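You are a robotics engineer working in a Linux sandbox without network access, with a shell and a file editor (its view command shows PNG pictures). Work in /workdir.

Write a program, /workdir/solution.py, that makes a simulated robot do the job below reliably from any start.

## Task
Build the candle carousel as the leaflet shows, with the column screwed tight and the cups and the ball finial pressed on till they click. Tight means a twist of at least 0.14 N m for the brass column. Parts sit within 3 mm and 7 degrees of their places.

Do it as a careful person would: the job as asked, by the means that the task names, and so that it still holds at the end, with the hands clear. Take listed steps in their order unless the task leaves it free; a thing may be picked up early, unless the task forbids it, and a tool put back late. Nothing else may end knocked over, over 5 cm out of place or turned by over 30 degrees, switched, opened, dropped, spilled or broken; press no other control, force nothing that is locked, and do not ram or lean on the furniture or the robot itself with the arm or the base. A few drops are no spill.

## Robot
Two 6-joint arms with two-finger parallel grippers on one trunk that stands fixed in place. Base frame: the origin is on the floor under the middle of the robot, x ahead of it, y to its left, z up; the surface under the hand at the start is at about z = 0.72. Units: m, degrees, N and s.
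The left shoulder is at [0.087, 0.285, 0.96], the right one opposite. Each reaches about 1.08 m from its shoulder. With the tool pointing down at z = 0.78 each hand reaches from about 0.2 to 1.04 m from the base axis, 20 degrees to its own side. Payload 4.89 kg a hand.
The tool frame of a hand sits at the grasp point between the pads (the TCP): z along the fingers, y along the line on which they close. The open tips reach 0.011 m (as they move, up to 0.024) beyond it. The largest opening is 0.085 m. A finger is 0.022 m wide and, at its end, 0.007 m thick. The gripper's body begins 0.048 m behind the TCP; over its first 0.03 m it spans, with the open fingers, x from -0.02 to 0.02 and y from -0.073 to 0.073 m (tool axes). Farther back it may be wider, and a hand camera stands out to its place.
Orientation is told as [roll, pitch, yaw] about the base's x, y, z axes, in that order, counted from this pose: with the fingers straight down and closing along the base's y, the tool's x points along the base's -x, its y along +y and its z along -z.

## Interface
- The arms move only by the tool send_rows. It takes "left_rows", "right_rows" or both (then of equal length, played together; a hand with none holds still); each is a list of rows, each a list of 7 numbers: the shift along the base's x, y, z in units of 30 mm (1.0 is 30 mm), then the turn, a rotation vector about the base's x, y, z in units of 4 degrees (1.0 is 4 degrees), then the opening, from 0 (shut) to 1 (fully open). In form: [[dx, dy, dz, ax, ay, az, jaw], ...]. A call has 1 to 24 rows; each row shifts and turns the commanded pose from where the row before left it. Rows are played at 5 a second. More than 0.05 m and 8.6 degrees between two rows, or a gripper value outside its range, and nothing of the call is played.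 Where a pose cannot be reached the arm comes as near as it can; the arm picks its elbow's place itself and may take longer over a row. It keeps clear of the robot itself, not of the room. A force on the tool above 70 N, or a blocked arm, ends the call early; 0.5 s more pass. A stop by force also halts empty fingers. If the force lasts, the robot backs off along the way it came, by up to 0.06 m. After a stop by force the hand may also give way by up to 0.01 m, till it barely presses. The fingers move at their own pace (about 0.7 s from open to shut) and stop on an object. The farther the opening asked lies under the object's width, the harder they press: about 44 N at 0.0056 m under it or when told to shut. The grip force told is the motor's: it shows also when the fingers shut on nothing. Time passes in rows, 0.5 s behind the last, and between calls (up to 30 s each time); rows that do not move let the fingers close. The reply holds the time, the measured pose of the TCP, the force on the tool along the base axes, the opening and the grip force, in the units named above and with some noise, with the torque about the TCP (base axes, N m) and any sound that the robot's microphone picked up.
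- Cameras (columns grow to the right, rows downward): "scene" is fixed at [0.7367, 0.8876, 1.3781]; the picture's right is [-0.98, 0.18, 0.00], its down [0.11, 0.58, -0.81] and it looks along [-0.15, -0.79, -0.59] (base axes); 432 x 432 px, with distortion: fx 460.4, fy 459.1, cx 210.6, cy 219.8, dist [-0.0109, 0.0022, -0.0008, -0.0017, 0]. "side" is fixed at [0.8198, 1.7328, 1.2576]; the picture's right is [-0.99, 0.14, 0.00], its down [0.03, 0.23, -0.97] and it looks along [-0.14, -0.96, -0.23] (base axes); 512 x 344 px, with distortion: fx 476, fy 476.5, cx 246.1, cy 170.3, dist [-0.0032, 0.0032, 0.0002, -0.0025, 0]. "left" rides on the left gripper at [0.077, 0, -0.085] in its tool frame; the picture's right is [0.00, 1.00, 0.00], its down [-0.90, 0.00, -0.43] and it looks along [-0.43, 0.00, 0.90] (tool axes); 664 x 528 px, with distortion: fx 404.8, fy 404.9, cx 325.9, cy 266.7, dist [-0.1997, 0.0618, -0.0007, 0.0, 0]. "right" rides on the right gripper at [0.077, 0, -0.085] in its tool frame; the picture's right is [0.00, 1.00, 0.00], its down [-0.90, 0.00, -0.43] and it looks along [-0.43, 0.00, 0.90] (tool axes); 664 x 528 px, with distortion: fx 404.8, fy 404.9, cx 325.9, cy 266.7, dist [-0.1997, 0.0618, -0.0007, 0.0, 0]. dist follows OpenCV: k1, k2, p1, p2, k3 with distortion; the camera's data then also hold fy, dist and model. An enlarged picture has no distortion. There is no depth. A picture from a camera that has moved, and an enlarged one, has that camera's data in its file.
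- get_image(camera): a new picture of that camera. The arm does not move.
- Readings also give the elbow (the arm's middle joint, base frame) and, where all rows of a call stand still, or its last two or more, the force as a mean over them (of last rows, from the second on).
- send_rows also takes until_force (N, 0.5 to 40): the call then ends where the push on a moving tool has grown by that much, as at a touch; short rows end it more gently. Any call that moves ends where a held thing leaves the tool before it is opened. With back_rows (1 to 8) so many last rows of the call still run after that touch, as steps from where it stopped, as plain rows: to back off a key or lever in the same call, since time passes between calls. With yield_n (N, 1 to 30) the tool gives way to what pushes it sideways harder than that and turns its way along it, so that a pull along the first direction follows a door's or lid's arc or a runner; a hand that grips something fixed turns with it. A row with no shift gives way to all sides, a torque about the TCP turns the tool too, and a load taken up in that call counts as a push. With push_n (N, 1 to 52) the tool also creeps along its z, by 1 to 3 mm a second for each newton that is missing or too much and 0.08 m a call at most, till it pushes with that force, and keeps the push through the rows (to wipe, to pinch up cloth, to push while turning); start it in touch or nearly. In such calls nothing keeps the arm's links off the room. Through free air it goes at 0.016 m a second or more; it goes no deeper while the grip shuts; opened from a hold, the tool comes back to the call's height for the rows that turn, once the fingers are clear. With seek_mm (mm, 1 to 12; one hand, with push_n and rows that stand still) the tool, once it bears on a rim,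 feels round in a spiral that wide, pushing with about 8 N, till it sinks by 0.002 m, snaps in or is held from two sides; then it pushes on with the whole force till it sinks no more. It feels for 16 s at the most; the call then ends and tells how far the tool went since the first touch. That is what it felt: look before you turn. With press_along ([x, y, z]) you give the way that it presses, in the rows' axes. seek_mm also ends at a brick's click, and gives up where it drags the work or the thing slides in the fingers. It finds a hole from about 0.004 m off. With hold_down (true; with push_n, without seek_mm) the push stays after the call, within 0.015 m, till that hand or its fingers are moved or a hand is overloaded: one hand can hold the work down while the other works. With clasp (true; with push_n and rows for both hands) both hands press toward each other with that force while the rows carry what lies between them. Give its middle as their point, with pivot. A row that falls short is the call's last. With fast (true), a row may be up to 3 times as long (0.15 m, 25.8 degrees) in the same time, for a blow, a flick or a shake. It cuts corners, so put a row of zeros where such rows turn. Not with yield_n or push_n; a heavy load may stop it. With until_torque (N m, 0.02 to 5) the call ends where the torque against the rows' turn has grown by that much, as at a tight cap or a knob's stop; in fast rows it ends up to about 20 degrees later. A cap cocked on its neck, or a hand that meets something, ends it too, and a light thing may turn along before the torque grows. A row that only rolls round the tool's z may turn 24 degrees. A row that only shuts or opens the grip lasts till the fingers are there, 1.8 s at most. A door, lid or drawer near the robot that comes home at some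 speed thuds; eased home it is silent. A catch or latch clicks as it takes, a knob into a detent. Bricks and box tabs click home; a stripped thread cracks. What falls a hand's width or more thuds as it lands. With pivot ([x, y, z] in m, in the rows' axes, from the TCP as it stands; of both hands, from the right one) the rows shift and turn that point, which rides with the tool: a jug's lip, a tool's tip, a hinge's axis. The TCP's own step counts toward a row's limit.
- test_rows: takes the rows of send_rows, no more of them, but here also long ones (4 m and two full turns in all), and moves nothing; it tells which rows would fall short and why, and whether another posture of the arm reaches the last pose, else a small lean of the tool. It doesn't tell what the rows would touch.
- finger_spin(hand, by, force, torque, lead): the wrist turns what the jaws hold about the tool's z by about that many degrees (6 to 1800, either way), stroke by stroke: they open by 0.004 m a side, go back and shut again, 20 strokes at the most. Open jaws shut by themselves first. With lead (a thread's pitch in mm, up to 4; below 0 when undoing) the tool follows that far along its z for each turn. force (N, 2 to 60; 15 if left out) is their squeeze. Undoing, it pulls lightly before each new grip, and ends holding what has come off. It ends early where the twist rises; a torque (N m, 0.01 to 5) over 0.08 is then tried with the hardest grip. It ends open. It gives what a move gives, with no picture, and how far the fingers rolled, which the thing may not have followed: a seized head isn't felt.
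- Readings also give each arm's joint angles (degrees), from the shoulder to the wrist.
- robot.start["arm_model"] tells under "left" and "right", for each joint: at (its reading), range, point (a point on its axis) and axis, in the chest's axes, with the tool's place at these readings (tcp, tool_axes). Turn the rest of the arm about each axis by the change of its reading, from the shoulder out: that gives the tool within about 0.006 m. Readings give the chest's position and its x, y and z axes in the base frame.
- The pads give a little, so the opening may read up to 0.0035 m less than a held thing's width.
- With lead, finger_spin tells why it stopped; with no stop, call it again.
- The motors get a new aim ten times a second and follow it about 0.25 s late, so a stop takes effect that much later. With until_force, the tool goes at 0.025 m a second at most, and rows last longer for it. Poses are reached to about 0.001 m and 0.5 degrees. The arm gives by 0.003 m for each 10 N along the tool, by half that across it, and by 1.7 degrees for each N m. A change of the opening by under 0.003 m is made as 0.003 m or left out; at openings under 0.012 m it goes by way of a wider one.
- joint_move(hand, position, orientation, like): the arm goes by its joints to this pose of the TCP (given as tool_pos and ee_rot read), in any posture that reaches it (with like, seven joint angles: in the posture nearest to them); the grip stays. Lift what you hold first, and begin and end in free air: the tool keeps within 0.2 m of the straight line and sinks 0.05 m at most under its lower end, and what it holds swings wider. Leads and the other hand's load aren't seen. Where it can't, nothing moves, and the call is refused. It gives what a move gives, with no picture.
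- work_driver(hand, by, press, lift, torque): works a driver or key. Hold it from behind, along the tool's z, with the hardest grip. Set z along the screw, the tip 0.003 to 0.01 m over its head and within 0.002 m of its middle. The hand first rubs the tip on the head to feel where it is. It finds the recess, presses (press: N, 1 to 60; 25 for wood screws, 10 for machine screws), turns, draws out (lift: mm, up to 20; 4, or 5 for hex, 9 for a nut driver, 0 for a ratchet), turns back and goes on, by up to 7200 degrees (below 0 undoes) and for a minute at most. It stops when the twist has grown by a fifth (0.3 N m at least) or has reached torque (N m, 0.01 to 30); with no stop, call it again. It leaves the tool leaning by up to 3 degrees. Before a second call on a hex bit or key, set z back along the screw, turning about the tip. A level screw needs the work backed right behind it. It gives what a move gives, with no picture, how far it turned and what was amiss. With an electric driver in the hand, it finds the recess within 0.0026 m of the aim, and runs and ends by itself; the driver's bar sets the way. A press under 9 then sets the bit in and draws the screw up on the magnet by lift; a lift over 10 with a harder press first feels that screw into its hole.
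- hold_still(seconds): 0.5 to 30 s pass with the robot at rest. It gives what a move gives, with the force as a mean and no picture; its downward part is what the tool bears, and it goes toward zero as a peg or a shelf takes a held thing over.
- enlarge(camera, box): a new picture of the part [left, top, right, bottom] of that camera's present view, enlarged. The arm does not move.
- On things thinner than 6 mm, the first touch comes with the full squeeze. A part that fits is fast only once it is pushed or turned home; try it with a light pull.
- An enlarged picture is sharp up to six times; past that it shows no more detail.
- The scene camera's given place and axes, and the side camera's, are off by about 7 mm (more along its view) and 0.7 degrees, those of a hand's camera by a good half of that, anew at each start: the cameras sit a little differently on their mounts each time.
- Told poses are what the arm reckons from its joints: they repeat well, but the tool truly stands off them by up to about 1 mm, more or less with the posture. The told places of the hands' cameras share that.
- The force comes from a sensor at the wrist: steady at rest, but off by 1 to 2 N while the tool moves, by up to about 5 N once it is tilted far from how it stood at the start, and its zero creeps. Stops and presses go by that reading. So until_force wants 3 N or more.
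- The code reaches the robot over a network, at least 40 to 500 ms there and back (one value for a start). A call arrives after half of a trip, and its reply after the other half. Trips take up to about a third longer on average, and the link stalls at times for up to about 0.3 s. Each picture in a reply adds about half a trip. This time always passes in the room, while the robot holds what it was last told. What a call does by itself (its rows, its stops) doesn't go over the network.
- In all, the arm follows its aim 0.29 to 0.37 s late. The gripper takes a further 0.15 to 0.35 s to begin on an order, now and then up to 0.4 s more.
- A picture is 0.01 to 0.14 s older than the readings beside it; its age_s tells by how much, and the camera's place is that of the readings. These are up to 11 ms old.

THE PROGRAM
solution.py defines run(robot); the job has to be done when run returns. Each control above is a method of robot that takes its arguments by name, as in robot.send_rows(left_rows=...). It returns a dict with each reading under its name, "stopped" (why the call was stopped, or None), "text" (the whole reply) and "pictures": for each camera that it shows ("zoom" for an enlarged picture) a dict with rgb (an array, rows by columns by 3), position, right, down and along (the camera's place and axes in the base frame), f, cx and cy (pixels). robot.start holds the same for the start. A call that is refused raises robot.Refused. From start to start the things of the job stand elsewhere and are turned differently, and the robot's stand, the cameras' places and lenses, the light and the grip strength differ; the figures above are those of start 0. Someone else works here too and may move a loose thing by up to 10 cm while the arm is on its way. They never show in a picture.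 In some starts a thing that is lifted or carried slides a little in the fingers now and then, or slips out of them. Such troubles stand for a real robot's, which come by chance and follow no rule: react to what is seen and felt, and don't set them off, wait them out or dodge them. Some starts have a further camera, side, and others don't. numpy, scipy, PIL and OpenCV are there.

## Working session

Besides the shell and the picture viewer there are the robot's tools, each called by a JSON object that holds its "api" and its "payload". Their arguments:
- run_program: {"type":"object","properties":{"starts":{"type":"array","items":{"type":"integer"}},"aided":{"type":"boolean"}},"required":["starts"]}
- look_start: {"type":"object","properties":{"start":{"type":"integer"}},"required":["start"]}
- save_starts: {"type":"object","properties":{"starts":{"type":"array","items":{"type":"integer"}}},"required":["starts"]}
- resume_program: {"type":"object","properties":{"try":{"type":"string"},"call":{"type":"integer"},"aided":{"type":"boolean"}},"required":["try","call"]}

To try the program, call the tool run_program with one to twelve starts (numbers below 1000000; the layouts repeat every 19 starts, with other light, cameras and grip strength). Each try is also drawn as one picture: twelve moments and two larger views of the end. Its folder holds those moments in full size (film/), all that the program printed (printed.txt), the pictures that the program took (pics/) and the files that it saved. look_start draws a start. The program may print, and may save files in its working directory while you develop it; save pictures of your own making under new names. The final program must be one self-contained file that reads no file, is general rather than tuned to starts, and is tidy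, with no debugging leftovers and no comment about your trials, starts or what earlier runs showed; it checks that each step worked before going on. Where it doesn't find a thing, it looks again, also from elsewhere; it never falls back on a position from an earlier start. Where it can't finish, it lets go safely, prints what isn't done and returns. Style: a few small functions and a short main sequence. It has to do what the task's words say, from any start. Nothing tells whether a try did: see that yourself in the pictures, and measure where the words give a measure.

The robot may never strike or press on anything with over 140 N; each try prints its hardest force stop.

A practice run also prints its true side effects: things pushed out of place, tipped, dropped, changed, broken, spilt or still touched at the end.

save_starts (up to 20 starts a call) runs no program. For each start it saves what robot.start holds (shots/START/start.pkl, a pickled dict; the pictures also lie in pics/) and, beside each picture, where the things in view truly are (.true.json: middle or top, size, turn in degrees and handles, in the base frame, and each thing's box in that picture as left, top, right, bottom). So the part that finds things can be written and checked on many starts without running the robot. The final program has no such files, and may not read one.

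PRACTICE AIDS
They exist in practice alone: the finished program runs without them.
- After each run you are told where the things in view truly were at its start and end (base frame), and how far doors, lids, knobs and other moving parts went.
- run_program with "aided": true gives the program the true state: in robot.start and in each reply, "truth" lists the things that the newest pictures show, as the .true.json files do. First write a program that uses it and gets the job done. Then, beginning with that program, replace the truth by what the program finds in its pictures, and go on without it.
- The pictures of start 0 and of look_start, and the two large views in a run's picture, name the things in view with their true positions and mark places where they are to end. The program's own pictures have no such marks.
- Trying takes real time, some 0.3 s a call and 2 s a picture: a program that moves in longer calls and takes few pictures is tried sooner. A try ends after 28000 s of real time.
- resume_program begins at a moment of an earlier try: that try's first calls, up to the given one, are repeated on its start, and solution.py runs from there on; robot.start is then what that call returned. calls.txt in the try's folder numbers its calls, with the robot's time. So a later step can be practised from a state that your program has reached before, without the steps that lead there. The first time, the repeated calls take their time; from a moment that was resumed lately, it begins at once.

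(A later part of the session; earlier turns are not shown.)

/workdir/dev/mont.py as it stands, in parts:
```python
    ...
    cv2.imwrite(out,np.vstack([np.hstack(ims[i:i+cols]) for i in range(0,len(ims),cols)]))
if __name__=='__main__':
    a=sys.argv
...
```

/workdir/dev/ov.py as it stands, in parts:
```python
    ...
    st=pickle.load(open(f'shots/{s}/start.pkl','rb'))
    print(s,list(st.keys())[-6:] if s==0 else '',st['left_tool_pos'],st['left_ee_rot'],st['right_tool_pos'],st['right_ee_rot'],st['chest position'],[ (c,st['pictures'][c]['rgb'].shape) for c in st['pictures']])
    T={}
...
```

{"api": "run_program", "payload": {"starts": [0,1,2,3,4,5,6,7,8,9], "aided": true}}

```text
start 0: the program ran to its end; ended at 29 s after 22 calls; force stops 0; side effects: none; picture: runs/004_start0/film.png
truly, at the start (base frame, m): carousel base middle [0.65, 0.071, 0.737], turned -134.0 degrees; chime candle middle [0.927, 0.238, 0.771], turned -130.0 degrees; chime candle middle [0.891, 0.196, 0.771], turned -130.0 degrees; chime candle middle [0.855, 0.153, 0.771], turned -130.0 degrees; chime candle middle [0.818, 0.11, 0.771], turned -130.0 degrees; fan hub middle [0.689, 0.253, 0.737], turned -55.0 degrees; fan vane middle [0.481, -0.019, 0.752], turned -45.0 degrees; fan vane middle [0.438, -0.063, 0.752], turned -45.0 degrees; fan vane middle [0.394, -0.107, 0.752], turned -45.0 degrees; fan vane middle [0.578, -0.078, 0.731], turned 11.0 degrees; fan vane middle [0.387, -0.206, 0.727], turned 98.0 degrees; fan vane middle [0.473, -0.186, 0.752], turned -45.0 degrees; brass column middle [0.81, 0.33, 0.812], turned -130.0 degrees; candle cup middle [0.918, 0.336, 0.735], turned 137.0 degrees; candle cup middle [0.839, 0.24, 0.743], turned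 -130.0 degrees; candle cup middle [0.802, 0.198, 0.743], turned -130.0 degrees
truly, at the end (base frame, m): carousel base middle [0.65, 0.071, 0.737], turned -134.0 degrees; chime candle middle [0.927, 0.238, 0.771], turned -130.0 degrees; chime candle middle [0.891, 0.196, 0.771], turned -130.0 degrees; chime candle middle [0.855, 0.153, 0.771], turned -130.0 degrees; chime candle middle [0.818, 0.11, 0.771], turned -130.0 degrees; fan hub middle [0.689, 0.253, 0.737], turned -55.0 degrees; fan vane middle [0.481, -0.019, 0.752], turned -45.0 degrees; fan vane middle [0.438, -0.063, 0.752], turned -45.0 degrees; fan vane middle [0.394, -0.107, 0.752], turned -45.0 degrees; fan vane middle [0.578, -0.078, 0.731], turned 11.0 degrees; fan vane middle [0.387, -0.206, 0.727], turned 98.0 degrees; fan vane middle [0.473, -0.186, 0.752], turned -45.0 degrees; brass column middle [0.81, 0.33, 0.812], turned -130.0 degrees; candle cup middle [0.918, 0.336, 0.735], turned 137.0 degrees; candle cup middle [0.839, 0.24, 0.743], turned -130.0 degrees; candle cup middle [0.802, 0.198, 0.743], turned -130.0 degrees
33.8861289024353

start 1: the program ran to its end; ended at 22 s after 22 calls; force stops 0; side effects: none; picture: runs/004_start1/film.png
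truly, at the start (base frame, m): carousel base middle [0.71, 0.053, 0.737], turned 139.0 degrees; chime candle middle [1.017, 0.24, 0.771], turned -135.0 degrees; chime candle middle [0.977, 0.201, 0.771], turned -135.0 degrees; chime candle middle [0.938, 0.161, 0.771], turned -135.0 degrees; chime candle middle [0.898, 0.122, 0.771], turned -135.0 degrees; fan hub middle [0.764, 0.226, 0.737], turned 33.0 degrees; fan vane middle [0.552, -0.019, 0.752], turned -45.0 degrees; fan vane middle [0.508, -0.063, 0.752], turned -45.0 degrees; fan vane middle [0.465, -0.107, 0.752], turned -45.0 degrees; fan vane middle [0.631, -0.098, 0.752], turned -45.0 degrees; fan vane middle [0.588, -0.142, 0.752], turned -45.0 degrees; fan vane middle [0.469, -0.21, 0.727], turned 119.0 degrees; brass column middle [0.907, 0.342, 0.812], turned -135.0 degrees; candle cup middle [1.001, 0.296, 0.743], turned -173.0 degrees; candle cup middle [0.928, 0.25, 0.743], turned -135.0 degrees; candle cup middle [0.871, 0.267, 0.743], turned -40.0 degrees
truly, at the end (base frame, m): carousel base middle [0.71, 0.053, 0.737], turned 139.0 degrees; chime candle middle [1.017, 0.24, 0.771], turned -135.0 degrees; chime candle middle [0.977, 0.201, 0.771], turned -135.0 degrees; chime candle middle [0.938, 0.161, 0.771], turned -135.0 degrees; chime candle middle [0.898, 0.122, 0.771], turned -135.0 degrees; fan hub middle [0.764, 0.226, 0.737], turned 33.0 degrees; fan vane middle [0.552, -0.019, 0.752], turned -45.0 degrees; fan vane middle [0.508, -0.063, 0.752], turned -45.0 degrees; fan vane middle [0.465, -0.107, 0.752], turned -45.0 degrees; fan vane middle [0.631, -0.098, 0.752], turned -45.0 degrees; fan vane middle [0.588, -0.142, 0.752], turned -45.0 degrees; fan vane middle [0.469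, -0.21, 0.727], turned 119.0 degrees; brass column middle [0.907, 0.342, 0.812], turned -135.0 degrees; candle cup middle [1.001, 0.296, 0.743], turned -173.0 degrees; candle cup middle [0.928, 0.25, 0.743], turned -135.0 degrees; candle cup middle [0.871, 0.267, 0.743], turned -40.0 degrees
26.119770288467407

start 2: the program ran to its end; ended at 27 s after 22 calls; force stops 0; side effects: none; picture: runs/004_start2/film.png
truly, at the start (base frame, m): carousel base middle [0.573, -0.078, 0.737], turned -135.0 degrees; chime candle middle [0.875, 0.099, 0.771], turned -135.0 degrees; chime candle middle [0.836, 0.06, 0.771], turned -135.0 degrees; chime candle middle [0.796, 0.02, 0.771], turned -135.0 degrees; chime candle middle [0.757, -0.02, 0.771], turned -135.0 degrees; fan hub middle [0.466, -0.005, 0.729], turned -130.0 degrees; fan vane middle [0.411, -0.16, 0.752], turned -45.0 degrees; fan vane middle [0.367, -0.204, 0.752], turned -45.0 degrees; fan vane middle [0.323, -0.248, 0.752], turned -45.0 degrees; fan vane middle [0.512, -0.219, 0.731], turned -120.0 degrees; fan vane middle [0.446, -0.283, 0.752], turned -45.0 degrees; fan vane middle [0.355, -0.357, 0.731], turned -179.0 degrees; brass column middle [0.766, 0.2, 0.812], turned -135.0 degrees; candle cup middle [0.83, 0.211, 0.735], turned -88.0 degrees; candle cup middle [0.787, 0.108, 0.743], turned -135.0 degrees; candle cup middle [0.711, 0.114, 0.743], turned -48.0 degrees
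truly, at the end (base frame, m): carousel base middle [0.573, -0.078, 0.737], turned -135.0 degrees; chime candle middle [0.875, 0.099, 0.771], turned -135.0 degrees; chime candle middle [0.836, 0.06, 0.771], turned -135.0 degrees; chime candle middle [0.796, 0.02, 0.771], turned -135.0 degrees; chime candle middle [0.757, -0.02, 0.771], turned -135.0 degrees; fan hub middle [0.466, -0.005, 0.729], turned -130.0 degrees; fan vane middle [0.411, -0.16, 0.752], turned -45.0 degrees; fan vane middle [0.367, -0.204, 0.752], turned -45.0 degrees; fan vane middle [0.323, -0.248, 0.752], turned -45.0 degrees; fan vane middle [0.512, -0.219, 0.731], turned -120.0 degrees; fan vane middle [0.446, -0.283, 0.752], turned -45.0 degrees; fan vane middle [0.355, -0.357, 0.731], turned -179.0 degrees; brass column middle [0.766, 0.2, 0.812], turned -135.0 degrees; candle cup middle [0.83, 0.211, 0.735], turned -88.0 degrees; candle cup middle [0.787, 0.108, 0.743], turned -135.0 degrees; candle cup middle [0.711, 0.114, 0.743], turned -48.0 degrees
28.522725105285645

start 3: the program ran to its end; ended at 28 s after 22 calls; force stops 0; side effects: none; picture: runs/004_start3/film.png
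truly, at the start (base frame, m): carousel base middle [0.643, -0.148, 0.737], turned -135.0 degrees; chime candle middle [0.946, 0.028, 0.771], turned -135.0 degrees; chime candle middle [0.907, -0.011, 0.771], turned -135.0 degrees; chime candle middle [0.867, -0.051, 0.771], turned -135.0 degrees; chime candle middle [0.827, -0.091, 0.771], turned -135.0 degrees; fan hub middle [0.842, 0.207, 0.733], turned -35.0 degrees; fan vane middle [0.353, -0.364, 0.727], turned -55.0 degrees; fan vane middle [0.438, -0.275, 0.752], turned -45.0 degrees; fan vane middle [0.394, -0.319, 0.752], turned -45.0 degrees; fan vane middle [0.52, -0.187, 0.729], turned -75.0 degrees; fan vane middle [0.517, -0.354, 0.752], turned -45.0 degrees; fan vane middle [0.45, -0.409, 0.731], turned -141.0 degrees; brass column middle [0.837, 0.129, 0.812], turned -135.0 degrees; candle cup middle [0.926, 0.085, 0.743], turned 12.0 degrees; candle cup middle [0.858, 0.037, 0.743], turned -135.0 degrees; candle cup middle [0.818, -0.002, 0.743], turned -135.0 degrees
truly, at the end (base frame, m): carousel base middle [0.643, -0.148, 0.737], turned -135.0 degrees; chime candle middle [0.946, 0.028, 0.771], turned -135.0 degrees; chime candle middle [0.907, -0.011, 0.771], turned -135.0 degrees; chime candle middle [0.867, -0.051, 0.771], turned -135.0 degrees; chime candle middle [0.827, -0.091, 0.771], turned -135.0 degrees; fan hub middle [0.842, 0.207, 0.733], turned -35.0 degrees; fan vane middle [0.353, -0.364, 0.727], turned -55.0 degrees; fan vane middle [0.438, -0.275, 0.752], turned -45.0 degrees; fan vane middle [0.394, -0.319, 0.752], turned -45.0 degrees; fan vane middle [0.52, -0.187, 0.729], turned -75.0 degrees; fan vane middle [0.517, -0.354, 0.752], turned -45.0 degrees; fan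 vane middle [0.45, -0.409, 0.731], turned -141.0 degrees; brass column middle [0.837, 0.129, 0.812], turned -135.0 degrees; candle cup middle [0.926, 0.085, 0.743], turned 12.0 degrees; candle cup middle [0.858, 0.037, 0.743], turned -135.0 degrees; candle cup middle [0.818, -0.002, 0.743], turned -135.0 degrees
32.31371450424194

start 4: the program ran to its end; ended at 32 s after 22 calls; force stops 0; side effects: none; picture: runs/004_start4/film.png
truly, at the start (base frame, m): carousel base middle [0.681, 0.132, 0.737], turned -137.0 degrees; chime candle middle [0.981, 0.276, 0.771], turned -135.0 degrees; chime candle middle [0.942, 0.236, 0.771], turned -135.0 degrees; chime candle middle [0.902, 0.197, 0.771], turned -135.0 degrees; chime candle middle [0.863, 0.157, 0.771], turned -135.0 degrees; fan hub middle [1.01, 0.416, 0.729], turned -57.0 degrees; fan vane middle [0.553, 0.036, 0.731], turned -167.0 degrees; fan vane middle [0.473, -0.027, 0.752], turned -45.0 degrees; fan vane middle [0.429, -0.071, 0.752], turned -45.0 degrees; fan vane middle [0.624, -0.056, 0.731], turned -154.0 degrees; fan vane middle [0.364, -0.11, 0.727], turned 145.0 degrees; fan vane middle [0.454, -0.194, 0.731], turned -136.0 degrees; brass column middle [0.872, 0.377, 0.812], turned -135.0 degrees; candle cup middle [0.933, 0.325, 0.743], turned -135.0 degrees; candle cup middle [0.893, 0.285, 0.743], turned -135.0 degrees; candle cup middle [0.853, 0.246, 0.743], turned -135.0 degrees
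truly, at the end (base frame, m): carousel base middle [0.681, 0.132, 0.737], turned -137.0 degrees; chime candle middle [0.981, 0.276, 0.771], turned -135.0 degrees; chime candle middle [0.942, 0.236, 0.771], turned -135.0 degrees; chime candle middle [0.902, 0.197, 0.771], turned -135.0 degrees; chime candle middle [0.863, 0.157, 0.771], turned -135.0 degrees; fan hub middle [1.01, 0.416, 0.729], turned -57.0 degrees; fan vane middle [0.553, 0.036, 0.731], turned -167.0 degrees; fan vane middle [0.473, -0.027, 0.752], turned -45.0 degrees; fan vane middle [0.429, -0.071, 0.752], turned -45.0 degrees; fan vane middle [0.624, -0.056, 0.731], turned -154.0 degrees; fan vane middle [0.364, -0.11, 0.727], turned 145.0 degrees; fan vane middle [0.454, -0.194, 0.731], turned -136.0 degrees; brass column middle [0.872, 0.377, 0.812], turned -135.0 degrees; candle cup middle [0.933, 0.325, 0.743], turned -135.0 degrees; candle cup middle [0.893, 0.285, 0.743], turned -135.0 degrees; candle cup middle [0.853, 0.246, 0.743], turned -135.0 degrees
34.32805871963501

start 5: the program ran to its end; ended at 18 s after 22 calls; force stops 0; side effects: none; picture: runs/004_start5/film.png
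truly, at the start (base frame, m): carousel base middle [0.686, -0.096, 0.737], turned -141.0 degrees; chime candle middle [0.981, 0.064, 0.771], turned -135.0 degrees; chime candle middle [0.942, 0.024, 0.771], turned -135.0 degrees; chime candle middle [0.902, -0.016, 0.771], turned -135.0 degrees; chime candle middle [0.863, -0.055, 0.771], turned -135.0 degrees; fan hub middle [0.717, 0.098, 0.734], turned -51.0 degrees; fan vane middle [0.517, -0.196, 0.752], turned -45.0 degrees; fan vane middle [0.473, -0.24, 0.752], turned -45.0 degrees; fan vane middle [0.429, -0.284, 0.752], turned -45.0 degrees; fan vane middle [0.596, -0.275, 0.752], turned -45.0 degrees; fan vane middle [0.512, -0.37, 0.731], turned 53.0 degrees; fan vane middle [0.371, -0.344, 0.727], turned -59.0 degrees; brass column middle [0.872, 0.165, 0.812], turned -135.0 degrees; candle cup middle [0.949, 0.105, 0.743], turned -111.0 degrees; candle cup middle [0.893, 0.073, 0.743], turned -135.0 degrees; candle cup middle [0.817, 0.07, 0.743], turned 105.0 degrees
truly, at the end (base frame, m): carousel base middle [0.686, -0.096, 0.737], turned -141.0 degrees; chime candle middle [0.981, 0.064, 0.771], turned -135.0 degrees; chime candle middle [0.942, 0.024, 0.771], turned -135.0 degrees; chime candle middle [0.902, -0.016, 0.771], turned -135.0 degrees; chime candle middle [0.863, -0.055, 0.771], turned -135.0 degrees; fan hub middle [0.717, 0.098, 0.734], turned -51.0 degrees; fan vane middle [0.517, -0.196, 0.752], turned -45.0 degrees; fan vane middle [0.473, -0.24, 0.752], turned -45.0 degrees; fan vane middle [0.429, -0.284, 0.752], turned -45.0 degrees; fan vane middle [0.596, -0.275, 0.752], turned -45.0 degrees; fan vane middle [0.512, -0.37, 0.731], turned 53.0 degrees; fan vane middle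 [0.371, -0.344, 0.727], turned -59.0 degrees; brass column middle [0.872, 0.165, 0.812], turned -135.0 degrees; candle cup middle [0.949, 0.105, 0.743], turned -111.0 degrees; candle cup middle [0.893, 0.073, 0.743], turned -135.0 degrees; candle cup middle [0.817, 0.07, 0.743], turned 105.0 degrees
24.312414407730103

start 6: the program ran to its end; ended at 21 s after 22 calls; force stops 0; side effects: none; picture: runs/004_start6/film.png
truly, at the start (base frame, m): carousel base middle [0.622, -0.084, 0.737], turned -129.0 degrees; chime candle middle [0.946, 0.099, 0.771], turned -135.0 degrees; chime candle middle [0.906, 0.06, 0.771], turned -135.0 degrees; chime candle middle [0.867, 0.02, 0.771], turned -135.0 degrees; chime candle middle [0.827, -0.02, 0.771], turned -135.0 degrees; fan hub middle [0.687, 0.046, 0.733], turned 39.0 degrees; fan vane middle [0.482, -0.16, 0.752], turned -45.0 degrees; fan vane middle [0.438, -0.204, 0.752], turned -45.0 degrees; fan vane middle [0.394, -0.248, 0.752], turned -45.0 degrees; fan vane middle [0.561, -0.24, 0.752], turned -45.0 degrees; fan vane middle [0.517, -0.283, 0.752], turned -45.0 degrees; fan vane middle [0.473, -0.327, 0.752], turned -45.0 degrees; brass column middle [0.836, 0.2, 0.812], turned -135.0 degrees; candle cup middle [0.897, 0.148, 0.743], turned -135.0 degrees; candle cup middle [0.858, 0.108, 0.743], turned -135.0 degrees; candle cup middle [0.792, 0.133, 0.743], turned -16.0 degrees
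truly, at the end (base frame, m): carousel base middle [0.622, -0.084, 0.737], turned -129.0 degrees; chime candle middle [0.946, 0.099, 0.771], turned -135.0 degrees; chime candle middle [0.906, 0.06, 0.771], turned -135.0 degrees; chime candle middle [0.867, 0.02, 0.771], turned -135.0 degrees; chime candle middle [0.827, -0.02, 0.771], turned -135.0 degrees; fan hub middle [0.687, 0.046, 0.733], turned 39.0 degrees; fan vane middle [0.482, -0.16, 0.752], turned -45.0 degrees; fan vane middle [0.438, -0.204, 0.752], turned -45.0 degrees; fan vane middle [0.394, -0.248, 0.752], turned -45.0 degrees; fan vane middle [0.561, -0.24, 0.752], turned -45.0 degrees; fan vane middle [0.517, -0.283, 0.752], turned -45.0 degrees; fan vane middle [0.473, -0.327, 0.752], turned -45.0 degrees; brass column middle [0.836, 0.2, 0.812], turned -135.0 degrees; candle cup middle [0.897, 0.148, 0.743], turned -135.0 degrees; candle cup middle [0.858, 0.108, 0.743], turned -135.0 degrees; candle cup middle [0.792, 0.133, 0.743], turned -16.0 degrees
27.606656312942505

start 7: the program ran to its end; ended at 25 s after 22 calls; force stops 0; side effects: none; picture: runs/004_start7/film.png
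truly, at the start (base frame, m): carousel base middle [0.54, -0.034, 0.737], turned -137.0 degrees; chime candle middle [0.84, 0.134, 0.771], turned -135.0 degrees; chime candle middle [0.8, 0.095, 0.771], turned -135.0 degrees; chime candle middle [0.761, 0.055, 0.771], turned -135.0 degrees; chime candle middle [0.721, 0.016, 0.771], turned -135.0 degrees; fan hub middle [0.759, 0.337, 0.729], turned 102.0 degrees; fan vane middle [0.272, -0.324, 0.727], turned -31.0 degrees; fan vane middle [0.332, -0.169, 0.752], turned -45.0 degrees; fan vane middle [0.288, -0.213, 0.752], turned -45.0 degrees; fan vane middle [0.455, -0.204, 0.752], turned -45.0 degrees; fan vane middle [0.411, -0.248, 0.752], turned -45.0 degrees; fan vane middle [0.367, -0.292, 0.752], turned -45.0 degrees; brass column middle [0.73, 0.235, 0.812], turned -135.0 degrees; candle cup middle [0.828, 0.187, 0.743], turned 152.0 degrees; candle cup middle [0.752, 0.144, 0.743], turned -135.0 degrees; candle cup middle [0.699, 0.093, 0.743], turned 26.0 degrees
truly, at the end (base frame, m): carousel base middle [0.54, -0.034, 0.737], turned -137.0 degrees; chime candle middle [0.84, 0.134, 0.771], turned -135.0 degrees; chime candle middle [0.8, 0.095, 0.771], turned -135.0 degrees; chime candle middle [0.761, 0.055, 0.771], turned -135.0 degrees; chime candle middle [0.721, 0.016, 0.771], turned -135.0 degrees; fan hub middle [0.759, 0.337, 0.729], turned 102.0 degrees; fan vane middle [0.272, -0.324, 0.727], turned -31.0 degrees; fan vane middle [0.332, -0.169, 0.752], turned -45.0 degrees; fan vane middle [0.288, -0.213, 0.752], turned -45.0 degrees; fan vane middle [0.455, -0.204, 0.752], turned -45.0 degrees; fan vane middle [0.411, -0.248, 0.752], turned -45.0 degrees; fan vane middle [0.367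, -0.292, 0.752], turned -45.0 degrees; brass column middle [0.73, 0.235, 0.812], turned -135.0 degrees; candle cup middle [0.828, 0.187, 0.743], turned 152.0 degrees; candle cup middle [0.752, 0.144, 0.743], turned -135.0 degrees; candle cup middle [0.699, 0.093, 0.743], turned 26.0 degrees
29.9296875

start 8: the program ran to its end; ended at 20 s after 22 calls; force stops 0; side effects: none; picture: runs/004_start8/film.png
truly, at the start (base frame, m): carousel base middle [0.669, -0.101, 0.737], turned -136.0 degrees; chime candle middle [0.975, 0.056, 0.771], turned -133.0 degrees; chime candle middle [0.937, 0.015, 0.771], turned -133.0 degrees; chime candle middle [0.899, -0.027, 0.771], turned -133.0 degrees; chime candle middle [0.861, -0.068, 0.771], turned -133.0 degrees; fan hub middle [0.912, 0.231, 0.729], turned 80.0 degrees; fan vane middle [0.517, -0.196, 0.752], turned -45.0 degrees; fan vane middle [0.473, -0.24, 0.752], turned -45.0 degrees; fan vane middle [0.429, -0.283, 0.752], turned -45.0 degrees; fan vane middle [0.596, -0.275, 0.752], turned -45.0 degrees; fan vane middle [0.371, -0.379, 0.727], turned -19.0 degrees; fan vane middle [0.55, -0.34, 0.735], turned -130.0 degrees; brass column middle [0.862, 0.152, 0.812], turned -133.0 degrees; candle cup middle [0.993, 0.124, 0.735], turned 113.0 degrees; candle cup middle [0.886, 0.061, 0.743], turned -133.0 degrees; candle cup middle [0.848, 0.02, 0.743], turned -133.0 degrees
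truly, at the end (base frame, m): carousel base middle [0.669, -0.101, 0.737], turned -136.0 degrees; chime candle middle [0.975, 0.056, 0.771], turned -133.0 degrees; chime candle middle [0.937, 0.015, 0.771], turned -133.0 degrees; chime candle middle [0.899, -0.027, 0.771], turned -133.0 degrees; chime candle middle [0.861, -0.068, 0.771], turned -133.0 degrees; fan hub middle [0.912, 0.231, 0.729], turned 80.0 degrees; fan vane middle [0.517, -0.196, 0.752], turned -45.0 degrees; fan vane middle [0.473, -0.24, 0.752], turned -45.0 degrees; fan vane middle [0.429, -0.283, 0.752], turned -45.0 degrees; fan vane middle [0.596, -0.275, 0.752], turned -45.0 degrees; fan vane middle [0.371, -0.379, 0.727], turned -19.0 degrees; fan vane middle [0.55, -0.34, 0.735], turned -130.0 degrees; brass column middle [0.862, 0.152, 0.812], turned -133.0 degrees; candle cup middle [0.993, 0.124, 0.735], turned 113.0 degrees; candle cup middle [0.886, 0.061, 0.743], turned -133.0 degrees; candle cup middle [0.848, 0.02, 0.743], turned -133.0 degrees
23.46361517906189

start 9: the program ran to its end; ended at 31 s after 22 calls; force stops 0; side effects: none; picture: runs/004_start9/film.png
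truly, at the start (base frame, m): carousel base middle [0.593, 0.018, 0.737], turned 32.0 degrees; chime candle middle [0.911, 0.205, 0.771], turned -135.0 degrees; chime candle middle [0.871, 0.165, 0.771], turned -135.0 degrees; chime candle middle [0.832, 0.126, 0.771], turned -135.0 degrees; chime candle middle [0.792, 0.086, 0.771], turned -135.0 degrees; fan hub middle [0.712, 0.119, 0.737], turned 56.0 degrees; fan vane middle [0.352, -0.262, 0.727], turned -75.0 degrees; fan vane middle [0.402, -0.097, 0.752], turned -45.0 degrees; fan vane middle [0.358, -0.141, 0.752], turned -45.0 degrees; fan vane middle [0.296, -0.151, 0.727], turned 125.0 degrees; fan vane middle [0.481, -0.176, 0.752], turned -45.0 degrees; fan vane middle [0.438, -0.22, 0.752], turned -45.0 degrees; brass column middle [0.801, 0.306, 0.812], turned -135.0 degrees; candle cup middle [0.858, 0.289, 0.743], turned 59.0 degrees; candle cup middle [0.771, 0.254, 0.743], turned -165.0 degrees; candle cup middle [0.783, 0.175, 0.743], turned -135.0 degrees
truly, at the end (base frame, m): carousel base middle [0.593, 0.018, 0.737], turned 32.0 degrees; chime candle middle [0.911, 0.205, 0.771], turned -135.0 degrees; chime candle middle [0.871, 0.165, 0.771], turned -135.0 degrees; chime candle middle [0.832, 0.126, 0.771], turned -135.0 degrees; chime candle middle [0.792, 0.086, 0.771], turned -135.0 degrees; fan hub middle [0.712, 0.119, 0.737], turned 56.0 degrees; fan vane middle [0.352, -0.262, 0.727], turned -75.0 degrees; fan vane middle [0.402, -0.097, 0.752], turned -45.0 degrees; fan vane middle [0.358, -0.141, 0.752], turned -45.0 degrees; fan vane middle [0.296, -0.151, 0.727], turned 125.0 degrees; fan vane middle [0.481, -0.176, 0.752], turned -45.0 degrees; fan vane middle [0.438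, -0.22, 0.752], turned -45.0 degrees; brass column middle [0.801, 0.306, 0.812], turned -135.0 degrees; candle cup middle [0.858, 0.289, 0.743], turned 59.0 degrees; candle cup middle [0.771, 0.254, 0.743], turned -165.0 degrees; candle cup middle [0.783, 0.175, 0.743], turned -135.0 degrees
37.31026768684387
```

```bash
cd /workdir; tail -n 3 runs/*/printed.txt | cut -c1-200 | tail -n 32
```

```text
==> runs/003_start0/printed.txt <==

==> runs/004_start0/printed.txt <==
33.8861289024353

==> runs/004_start1/printed.txt <==
26.119770288467407

==> runs/004_start2/printed.txt <==
28.522725105285645

==> runs/004_start3/printed.txt <==
32.31371450424194

==> runs/004_start4/printed.txt <==
34.32805871963501

==> runs/004_start5/printed.txt <==
24.312414407730103

==> runs/004_start6/printed.txt <==
27.606656312942505

==> runs/004_start7/printed.txt <==
29.9296875

==> runs/004_start8/printed.txt <==
23.46361517906189

==> runs/004_start9/printed.txt <==
37.31026768684387
```

{"api": "run_program", "payload": {"starts": [10,11,12,13,14,15,16,17,18], "aided": true}}

```text
start 10: the program ran to its end; ended at 20 s after 22 calls; force stops 0; side effects: none; picture: runs/005_start10/film.png
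truly, at the start (base frame, m): carousel base middle [0.608, -0.13, 0.737], turned -136.0 degrees; chime candle middle [0.911, 0.064, 0.771], turned -135.0 degrees; chime candle middle [0.871, 0.024, 0.771], turned -135.0 degrees; chime candle middle [0.832, -0.016, 0.771], turned -135.0 degrees; chime candle middle [0.792, -0.055, 0.771], turned -135.0 degrees; fan hub middle [0.503, -0.036, 0.729], turned -135.0 degrees; fan vane middle [0.446, -0.196, 0.752], turned -45.0 degrees; fan vane middle [0.402, -0.24, 0.752], turned -45.0 degrees; fan vane middle [0.351, -0.317, 0.731], turned -141.0 degrees; fan vane middle [0.525, -0.275, 0.752], turned -45.0 degrees; fan vane middle [0.481, -0.319, 0.752], turned -45.0 degrees; fan vane middle [0.374, -0.439, 0.727], turned 24.0 degrees; brass column middle [0.801, 0.165, 0.812], turned -135.0 degrees; candle cup middle [0.851, 0.188, 0.735], turned 166.0 degrees; candle cup middle [0.809, 0.093, 0.743], turned -155.0 degrees; candle cup middle [0.783, 0.033, 0.743], turned -135.0 degrees
truly, at the end (base frame, m): carousel base middle [0.608, -0.13, 0.737], turned -136.0 degrees; chime candle middle [0.911, 0.064, 0.771], turned -135.0 degrees; chime candle middle [0.871, 0.024, 0.771], turned -135.0 degrees; chime candle middle [0.832, -0.016, 0.771], turned -135.0 degrees; chime candle middle [0.792, -0.055, 0.771], turned -135.0 degrees; fan hub middle [0.503, -0.036, 0.729], turned -135.0 degrees; fan vane middle [0.446, -0.196, 0.752], turned -45.0 degrees; fan vane middle [0.402, -0.24, 0.752], turned -45.0 degrees; fan vane middle [0.351, -0.317, 0.731], turned -141.0 degrees; fan vane middle [0.525, -0.275, 0.752], turned -45.0 degrees; fan vane middle [0.481, -0.319, 0.752], turned -45.0 degrees; fan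 vane middle [0.374, -0.439, 0.727], turned 24.0 degrees; brass column middle [0.801, 0.165, 0.812], turned -135.0 degrees; candle cup middle [0.851, 0.188, 0.735], turned 166.0 degrees; candle cup middle [0.809, 0.093, 0.743], turned -155.0 degrees; candle cup middle [0.783, 0.033, 0.743], turned -135.0 degrees
23.822352647781372

start 11: the program ran to its end; ended at 25 s after 22 calls; force stops 0; side effects: none; picture: runs/005_start11/film.png
truly, at the start (base frame, m): carousel base middle [0.7, -0.032, 0.737], turned 45.0 degrees; chime candle middle [0.981, 0.135, 0.771], turned -135.0 degrees; chime candle middle [0.942, 0.095, 0.771], turned -135.0 degrees; chime candle middle [0.902, 0.055, 0.771], turned -135.0 degrees; chime candle middle [0.863, 0.016, 0.771], turned -135.0 degrees; fan hub middle [0.916, 0.316, 0.729], turned 62.0 degrees; fan vane middle [0.547, -0.09, 0.731], turned -121.0 degrees; fan vane middle [0.473, -0.169, 0.752], turned -45.0 degrees; fan vane middle [0.429, -0.213, 0.752], turned -45.0 degrees; fan vane middle [0.451, -0.354, 0.727], turned -157.0 degrees; fan vane middle [0.615, -0.181, 0.731], turned 72.0 degrees; fan vane middle [0.4, -0.316, 0.727], turned 17.0 degrees; brass column middle [0.872, 0.236, 0.812], turned -135.0 degrees; candle cup middle [0.938, 0.178, 0.743], turned -165.0 degrees; candle cup middle [0.893, 0.144, 0.743], turned -135.0 degrees; candle cup middle [0.853, 0.104, 0.743], turned -135.0 degrees
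truly, at the end (base frame, m): carousel base middle [0.7, -0.032, 0.737], turned 45.0 degrees; chime candle middle [0.981, 0.135, 0.771], turned -135.0 degrees; chime candle middle [0.942, 0.095, 0.771], turned -135.0 degrees; chime candle middle [0.902, 0.055, 0.771], turned -135.0 degrees; chime candle middle [0.863, 0.016, 0.771], turned -135.0 degrees; fan hub middle [0.916, 0.316, 0.729], turned 62.0 degrees; fan vane middle [0.547, -0.09, 0.731], turned -121.0 degrees; fan vane middle [0.473, -0.169, 0.752], turned -45.0 degrees; fan vane middle [0.429, -0.213, 0.752], turned -45.0 degrees; fan vane middle [0.451, -0.354, 0.727], turned -157.0 degrees; fan vane middle [0.615, -0.181, 0.731], turned 72.0 degrees; fan vane middle [0.4, -0.316, 0.727], turned 17.0 degrees; brass column middle [0.872, 0.236, 0.812], turned -135.0 degrees; candle cup middle [0.938, 0.178, 0.743], turned -165.0 degrees; candle cup middle [0.893, 0.144, 0.743], turned -135.0 degrees; candle cup middle [0.853, 0.104, 0.743], turned -135.0 degrees
30.344446897506714

start 12: the program ran to its end; ended at 26 s after 22 calls; force stops 0; side effects: none; picture: runs/005_start12/film.png
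truly, at the start (base frame, m): carousel base middle [0.677, 0.012, 0.737], turned 136.0 degrees; chime candle middle [0.981, 0.205, 0.771], turned -135.0 degrees; chime candle middle [0.942, 0.165, 0.771], turned -135.0 degrees; chime candle middle [0.902, 0.126, 0.771], turned -135.0 degrees; chime candle middle [0.863, 0.086, 0.771], turned -135.0 degrees; fan hub middle [0.922, 0.382, 0.729], turned 5.0 degrees; fan vane middle [0.579, 0.086, 0.727], turned 36.0 degrees; fan vane middle [0.473, -0.098, 0.752], turned -45.0 degrees; fan vane middle [0.429, -0.142, 0.752], turned -45.0 degrees; fan vane middle [0.596, -0.134, 0.752], turned -45.0 degrees; fan vane middle [0.552, -0.177, 0.752], turned -45.0 degrees; fan vane middle [0.508, -0.221, 0.752], turned -45.0 degrees; brass column middle [0.872, 0.306, 0.812], turned -135.0 degrees; candle cup middle [0.979, 0.287, 0.736], turned 87.0 degrees; candle cup middle [0.914, 0.198, 0.743], turned -159.0 degrees; candle cup middle [0.837, 0.22, 0.743], turned -128.0 degrees
truly, at the end (base frame, m): carousel base middle [0.677, 0.012, 0.737], turned 136.0 degrees; chime candle middle [0.981, 0.205, 0.771], turned -135.0 degrees; chime candle middle [0.942, 0.165, 0.771], turned -135.0 degrees; chime candle middle [0.902, 0.126, 0.771], turned -135.0 degrees; chime candle middle [0.863, 0.086, 0.771], turned -135.0 degrees; fan hub middle [0.922, 0.382, 0.729], turned 5.0 degrees; fan vane middle [0.579, 0.086, 0.727], turned 36.0 degrees; fan vane middle [0.473, -0.098, 0.752], turned -45.0 degrees; fan vane middle [0.429, -0.142, 0.752], turned -45.0 degrees; fan vane middle [0.596, -0.134, 0.752], turned -45.0 degrees; fan vane middle [0.552, -0.177, 0.752], turned -45.0 degrees; fan vane middle [0.508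, -0.221, 0.752], turned -45.0 degrees; brass column middle [0.872, 0.306, 0.812], turned -135.0 degrees; candle cup middle [0.979, 0.287, 0.736], turned 87.0 degrees; candle cup middle [0.914, 0.198, 0.743], turned -159.0 degrees; candle cup middle [0.837, 0.22, 0.743], turned -128.0 degrees
29.609706163406372

start 13: the program ran to its end; ended at 21 s after 22 calls; force stops 0; side effects: none; picture: runs/005_start13/film.png
truly, at the start (base frame, m): carousel base middle [0.637, -0.162, 0.737], turned -131.0 degrees; chime candle middle [0.946, 0.028, 0.771], turned -135.0 degrees; chime candle middle [0.907, -0.011, 0.771], turned -135.0 degrees; chime candle middle [0.867, -0.051, 0.771], turned -135.0 degrees; chime candle middle [0.827, -0.091, 0.771], turned -135.0 degrees; fan hub middle [0.779, 0.171, 0.729], turned 155.0 degrees; fan vane middle [0.481, -0.231, 0.752], turned -45.0 degrees; fan vane middle [0.438, -0.275, 0.752], turned -45.0 degrees; fan vane middle [0.394, -0.319, 0.752], turned -45.0 degrees; fan vane middle [0.561, -0.31, 0.752], turned -45.0 degrees; fan vane middle [0.517, -0.354, 0.752], turned -45.0 degrees; fan vane middle [0.364, -0.383, 0.727], turned 123.0 degrees; brass column middle [0.837, 0.129, 0.812], turned -135.0 degrees; candle cup middle [0.897, 0.077, 0.743], turned -135.0 degrees; candle cup middle [0.858, 0.037, 0.743], turned -135.0 degrees; candle cup middle [0.829, -0.006, 0.743], turned -25.0 degrees
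truly, at the end (base frame, m): carousel base middle [0.637, -0.162, 0.737], turned -131.0 degrees; chime candle middle [0.946, 0.028, 0.771], turned -135.0 degrees; chime candle middle [0.907, -0.011, 0.771], turned -135.0 degrees; chime candle middle [0.867, -0.051, 0.771], turned -135.0 degrees; chime candle middle [0.827, -0.091, 0.771], turned -135.0 degrees; fan hub middle [0.779, 0.171, 0.729], turned 155.0 degrees; fan vane middle [0.481, -0.231, 0.752], turned -45.0 degrees; fan vane middle [0.438, -0.275, 0.752], turned -45.0 degrees; fan vane middle [0.394, -0.319, 0.752], turned -45.0 degrees; fan vane middle [0.561, -0.31, 0.752], turned -45.0 degrees; fan vane middle [0.517, -0.354, 0.752], turned -45.0 degrees; fan vane middle [0.364, -0.383, 0.727], turned 123.0 degrees; brass column middle [0.837, 0.129, 0.812], turned -135.0 degrees; candle cup middle [0.897, 0.077, 0.743], turned -135.0 degrees; candle cup middle [0.858, 0.037, 0.743], turned -135.0 degrees; candle cup middle [0.829, -0.006, 0.743], turned -25.0 degrees
27.718310356140137

start 14: the program ran to its end; ended at 27 s after 22 calls; force stops 0; side effects: none; picture: runs/005_start14/film.png
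truly, at the start (base frame, m): carousel base middle [0.626, 0.073, 0.737], turned -130.0 degrees; chime candle middle [0.946, 0.24, 0.771], turned -135.0 degrees; chime candle middle [0.907, 0.201, 0.771], turned -135.0 degrees; chime candle middle [0.867, 0.161, 0.771], turned -135.0 degrees; chime candle middle [0.827, 0.122, 0.771], turned -135.0 degrees; fan hub middle [0.969, 0.357, 0.729], turned -51.0 degrees; fan vane middle [0.481, -0.019, 0.752], turned -45.0 degrees; fan vane middle [0.438, -0.063, 0.752], turned -45.0 degrees; fan vane middle [0.394, -0.107, 0.752], turned -45.0 degrees; fan vane middle [0.561, -0.098, 0.752], turned -45.0 degrees; fan vane middle [0.517, -0.142, 0.752], turned -45.0 degrees; fan vane middle [0.372, -0.191, 0.727], turned -69.0 degrees; brass column middle [0.837, 0.342, 0.812], turned -135.0 degrees; candle cup middle [0.897, 0.289, 0.743], turned -135.0 degrees; candle cup middle [0.878, 0.233, 0.743], turned -157.0 degrees; candle cup middle [0.817, 0.252, 0.743], turned -40.0 degrees
truly, at the end (base frame, m): carousel base middle [0.626, 0.073, 0.737], turned -130.0 degrees; chime candle middle [0.946, 0.24, 0.771], turned -135.0 degrees; chime candle middle [0.907, 0.201, 0.771], turned -135.0 degrees; chime candle middle [0.867, 0.161, 0.771], turned -135.0 degrees; chime candle middle [0.827, 0.122, 0.771], turned -135.0 degrees; fan hub middle [0.969, 0.357, 0.729], turned -51.0 degrees; fan vane middle [0.481, -0.019, 0.752], turned -45.0 degrees; fan vane middle [0.438, -0.063, 0.752], turned -45.0 degrees; fan vane middle [0.394, -0.107, 0.752], turned -45.0 degrees; fan vane middle [0.561, -0.098, 0.752], turned -45.0 degrees; fan vane middle [0.517, -0.142, 0.752], turned -45.0 degrees; fan vane middle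 [0.372, -0.191, 0.727], turned -69.0 degrees; brass column middle [0.837, 0.342, 0.812], turned -135.0 degrees; candle cup middle [0.897, 0.289, 0.743], turned -135.0 degrees; candle cup middle [0.878, 0.233, 0.743], turned -157.0 degrees; candle cup middle [0.817, 0.252, 0.743], turned -40.0 degrees
29.926480770111084

start 15: the program ran to its end; ended at 28 s after 22 calls; force stops 0; side effects: none; picture: runs/005_start15/film.png
truly, at the start (base frame, m): carousel base middle [0.573, -0.078, 0.737], turned -135.0 degrees; chime candle middle [0.875, 0.099, 0.771], turned -135.0 degrees; chime candle middle [0.836, 0.059, 0.771], turned -135.0 degrees; chime candle middle [0.796, 0.02, 0.771], turned -135.0 degrees; chime candle middle [0.757, -0.02, 0.771], turned -135.0 degrees; fan hub middle [0.694, 0.164, 0.737], turned -137.0 degrees; fan vane middle [0.411, -0.16, 0.752], turned -45.0 degrees; fan vane middle [0.367, -0.204, 0.752], turned -45.0 degrees; fan vane middle [0.323, -0.248, 0.752], turned -45.0 degrees; fan vane middle [0.509, -0.22, 0.731], turned 15.0 degrees; fan vane middle [0.394, -0.341, 0.731], turned -142.0 degrees; fan vane middle [0.277, -0.348, 0.727], turned 41.0 degrees; brass column middle [0.766, 0.2, 0.812], turned -135.0 degrees; candle cup middle [0.824, 0.186, 0.743], turned -156.0 degrees; candle cup middle [0.787, 0.108, 0.743], turned -135.0 degrees; candle cup middle [0.747, 0.069, 0.743], turned -135.0 degrees
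truly, at the end (base frame, m): carousel base middle [0.573, -0.078, 0.737], turned -135.0 degrees; chime candle middle [0.875, 0.099, 0.771], turned -135.0 degrees; chime candle middle [0.836, 0.059, 0.771], turned -135.0 degrees; chime candle middle [0.796, 0.02, 0.771], turned -135.0 degrees; chime candle middle [0.757, -0.02, 0.771], turned -135.0 degrees; fan hub middle [0.694, 0.164, 0.737], turned -137.0 degrees; fan vane middle [0.411, -0.16, 0.752], turned -45.0 degrees; fan vane middle [0.367, -0.204, 0.752], turned -45.0 degrees; fan vane middle [0.323, -0.248, 0.752], turned -45.0 degrees; fan vane middle [0.509, -0.22, 0.731], turned 15.0 degrees; fan vane middle [0.394, -0.341, 0.731], turned -142.0 degrees; fan vane middle [0.277, -0.348, 0.727], turned 41.0 degrees; brass column middle [0.766, 0.2, 0.812], turned -135.0 degrees; candle cup middle [0.824, 0.186, 0.743], turned -156.0 degrees; candle cup middle [0.787, 0.108, 0.743], turned -135.0 degrees; candle cup middle [0.747, 0.069, 0.743], turned -135.0 degrees
32.502007246017456

start 16: the program ran to its end; ended at 22 s after 22 calls; force stops 0; side effects: none; picture: runs/005_start16/film.png
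truly, at the start (base frame, m): carousel base middle [0.815, -0.011, 0.737], turned -97.0 degrees; chime candle middle [0.899, 0.339, 0.771], turned -90.0 degrees; chime candle middle [0.899, 0.283, 0.771], turned -90.0 degrees; chime candle middle [0.899, 0.227, 0.771], turned -90.0 degrees; chime candle middle [0.899, 0.171, 0.771], turned -90.0 degrees; fan hub middle [0.776, 0.409, 0.729], turned 111.0 degrees; fan vane middle [0.754, -0.173, 0.752], turned 0.0 degrees; fan vane middle [0.754, -0.235, 0.752], turned 0.0 degrees; fan vane middle [0.754, -0.297, 0.752], turned 0.0 degrees; fan vane middle [0.866, -0.173, 0.752], turned 0.0 degrees; fan vane middle [0.866, -0.235, 0.752], turned 0.0 degrees; fan vane middle [0.774, -0.395, 0.727], turned 105.0 degrees; brass column middle [0.75, 0.333, 0.812], turned -90.0 degrees; candle cup middle [0.83, 0.339, 0.743], turned -90.0 degrees; candle cup middle [0.83, 0.283, 0.743], turned -90.0 degrees; candle cup middle [0.83, 0.227, 0.743], turned -90.0 degrees
truly, at the end (base frame, m): carousel base middle [0.815, -0.011, 0.737], turned -97.0 degrees; chime candle middle [0.899, 0.339, 0.771], turned -90.0 degrees; chime candle middle [0.899, 0.283, 0.771], turned -90.0 degrees; chime candle middle [0.899, 0.227, 0.771], turned -90.0 degrees; chime candle middle [0.899, 0.171, 0.771], turned -90.0 degrees; fan hub middle [0.776, 0.409, 0.729], turned 111.0 degrees; fan vane middle [0.754, -0.173, 0.752], turned 0.0 degrees; fan vane middle [0.754, -0.235, 0.752], turned 0.0 degrees; fan vane middle [0.754, -0.297, 0.752], turned 0.0 degrees; fan vane middle [0.866, -0.173, 0.752], turned 0.0 degrees; fan vane middle [0.866, -0.235, 0.752], turned 0.0 degrees; fan vane middle [0.774, -0.395, 0.727], turned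 105.0 degrees; brass column middle [0.75, 0.333, 0.812], turned -90.0 degrees; candle cup middle [0.83, 0.339, 0.743], turned -90.0 degrees; candle cup middle [0.83, 0.283, 0.743], turned -90.0 degrees; candle cup middle [0.83, 0.227, 0.743], turned -90.0 degrees
27.583805799484253

start 17: the program ran to its end; ended at 23 s after 22 calls; force stops 0; side effects: none; picture: runs/005_start17/film.png
truly, at the start (base frame, m): carousel base middle [0.679, -0.047, 0.737], turned -136.0 degrees; chime candle middle [0.981, 0.134, 0.771], turned -135.0 degrees; chime candle middle [0.942, 0.095, 0.771], turned -135.0 degrees; chime candle middle [0.902, 0.055, 0.771], turned -135.0 degrees; chime candle middle [0.863, 0.016, 0.771], turned -135.0 degrees; fan hub middle [0.844, 0.319, 0.729], turned 118.0 degrees; fan vane middle [0.519, -0.045, 0.731], turned 29.0 degrees; fan vane middle [0.473, -0.169, 0.752], turned -45.0 degrees; fan vane middle [0.429, -0.213, 0.752], turned -45.0 degrees; fan vane middle [0.596, -0.204, 0.752], turned -45.0 degrees; fan vane middle [0.552, -0.248, 0.752], turned -45.0 degrees; fan vane middle [0.368, -0.258, 0.727], turned 99.0 degrees; brass column middle [0.872, 0.235, 0.812], turned -135.0 degrees; candle cup middle [0.968, 0.212, 0.735], turned 43.0 degrees; candle cup middle [0.893, 0.144, 0.743], turned -135.0 degrees; candle cup middle [0.853, 0.104, 0.743], turned -135.0 degrees
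truly, at the end (base frame, m): carousel base middle [0.679, -0.047, 0.737], turned -136.0 degrees; chime candle middle [0.981, 0.134, 0.771], turned -135.0 degrees; chime candle middle [0.942, 0.095, 0.771], turned -135.0 degrees; chime candle middle [0.902, 0.055, 0.771], turned -135.0 degrees; chime candle middle [0.863, 0.016, 0.771], turned -135.0 degrees; fan hub middle [0.844, 0.319, 0.729], turned 118.0 degrees; fan vane middle [0.519, -0.045, 0.731], turned 29.0 degrees; fan vane middle [0.473, -0.169, 0.752], turned -45.0 degrees; fan vane middle [0.429, -0.213, 0.752], turned -45.0 degrees; fan vane middle [0.596, -0.204, 0.752], turned -45.0 degrees; fan vane middle [0.552, -0.248, 0.752], turned -45.0 degrees; fan vane middle [0.368, -0.258, 0.727], turned 99.0 degrees; brass column middle [0.872, 0.235, 0.812], turned -135.0 degrees; candle cup middle [0.968, 0.212, 0.735], turned 43.0 degrees; candle cup middle [0.893, 0.144, 0.743], turned -135.0 degrees; candle cup middle [0.853, 0.104, 0.743], turned -135.0 degrees
28.843706607818604

start 18: the program ran to its end; ended at 31 s after 22 calls; force stops 0; side effects: none; picture: runs/005_start18/film.png
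truly, at the start (base frame, m): carousel base middle [0.663, -0.033, 0.737], turned -133.0 degrees; chime candle middle [0.981, 0.13, 0.771], turned -133.0 degrees; chime candle middle [0.942, 0.089, 0.771], turned -133.0 degrees; chime candle middle [0.904, 0.048, 0.771], turned -133.0 degrees; chime candle middle [0.865, 0.008, 0.771], turned -133.0 degrees; fan hub middle [1.027, 0.238, 0.729], turned -168.0 degrees; fan vane middle [0.353, -0.227, 0.727], turned 131.0 degrees; fan vane middle [0.473, -0.169, 0.752], turned -45.0 degrees; fan vane middle [0.429, -0.213, 0.752], turned -45.0 degrees; fan vane middle [0.596, -0.204, 0.752], turned -45.0 degrees; fan vane middle [0.552, -0.248, 0.752], turned -45.0 degrees; fan vane middle [0.508, -0.292, 0.752], turned -45.0 degrees; brass column middle [0.868, 0.228, 0.812], turned -133.0 degrees; candle cup middle [0.93, 0.177, 0.743], turned -133.0 degrees; candle cup middle [0.912, 0.12, 0.743], turned 91.0 degrees; candle cup middle [0.854, 0.096, 0.743], turned -133.0 degrees
truly, at the end (base frame, m): carousel base middle [0.663, -0.033, 0.737], turned -133.0 degrees; chime candle middle [0.981, 0.13, 0.771], turned -133.0 degrees; chime candle middle [0.942, 0.089, 0.771], turned -133.0 degrees; chime candle middle [0.904, 0.048, 0.771], turned -133.0 degrees; chime candle middle [0.865, 0.008, 0.771], turned -133.0 degrees; fan hub middle [1.027, 0.238, 0.729], turned -168.0 degrees; fan vane middle [0.353, -0.227, 0.727], turned 131.0 degrees; fan vane middle [0.473, -0.169, 0.752], turned -45.0 degrees; fan vane middle [0.429, -0.213, 0.752], turned -45.0 degrees; fan vane middle [0.596, -0.204, 0.752], turned -45.0 degrees; fan vane middle [0.552, -0.248, 0.752], turned -45.0 degrees; fan vane middle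 [0.508, -0.292, 0.752], turned -45.0 degrees; brass column middle [0.868, 0.228, 0.812], turned -133.0 degrees; candle cup middle [0.93, 0.177, 0.743], turned -133.0 degrees; candle cup middle [0.912, 0.12, 0.743], turned 91.0 degrees; candle cup middle [0.854, 0.096, 0.743], turned -133.0 degrees
32.121299266815186
```

```bash
cd /workdir; cat > dev/ortho0.py <<'E'
import pickle,glob,cv2,numpy as np
from scipy.spatial.transform import Rotation as Rot
def L(s,n): return pickle.load(open(glob.glob(f'/workdir/runs/00[45]_start{s}')[0]+f'/{n}.pkl','rb'))
def frame(s):
    T=L(s,'start')['truth']
    b=np.array([t for t in T if t['name']=='carousel base'][0]['centre'])
    yaw=[t for t in T if t['name']=='chime candle'][0]['yaw']+90
    return b,Rot.from_euler('z',yaw,degrees=True).as_matrix()
if __name__=='__main__':
  out=[]
  for s in range(19):
    b,F=frame(s)
    u,d=np.meshgrid(np.arange(-520,540)/1000,np.arange(-190,140)/1000)
    P=b+np.stack([d,u,0*u-.005],-1)@F.T
    o=np.zeros(u.shape+(3,),np.uint8)
    for n,lo,hi in (('s0',-1,-.23),('s1',-.23,0),('s2',0,.25),('s3',.25,1)):
        p=L(s,n); D=P-p['position']; z=D@p['along']
        im=cv2.remap(p['rgb'],(D@p['right']/z*p['f']+p['cx']).astype('f'),(D@p['down']/z*p['f']+p['cy']).astype('f'),cv2.INTER_LINEAR)
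        m=(u>=lo)&(u<hi); o[m]=im[m]
    o=np.ascontiguousarray(o[...,::-1]); cv2.putText(o,str(s),(5,25),0,.8,(0,255,255),2); out.append(o)
  out.append(out[0]*0)
  for k in range(2):
    cv2.imwrite(f'/workdir/v/or{k}.jpg',np.vstack([np.hstack(out[i:i+2]) for i in range(10*k,10*k+10,2)]))
E
python3 dev/ortho0.py
```

```text
(no output)
```

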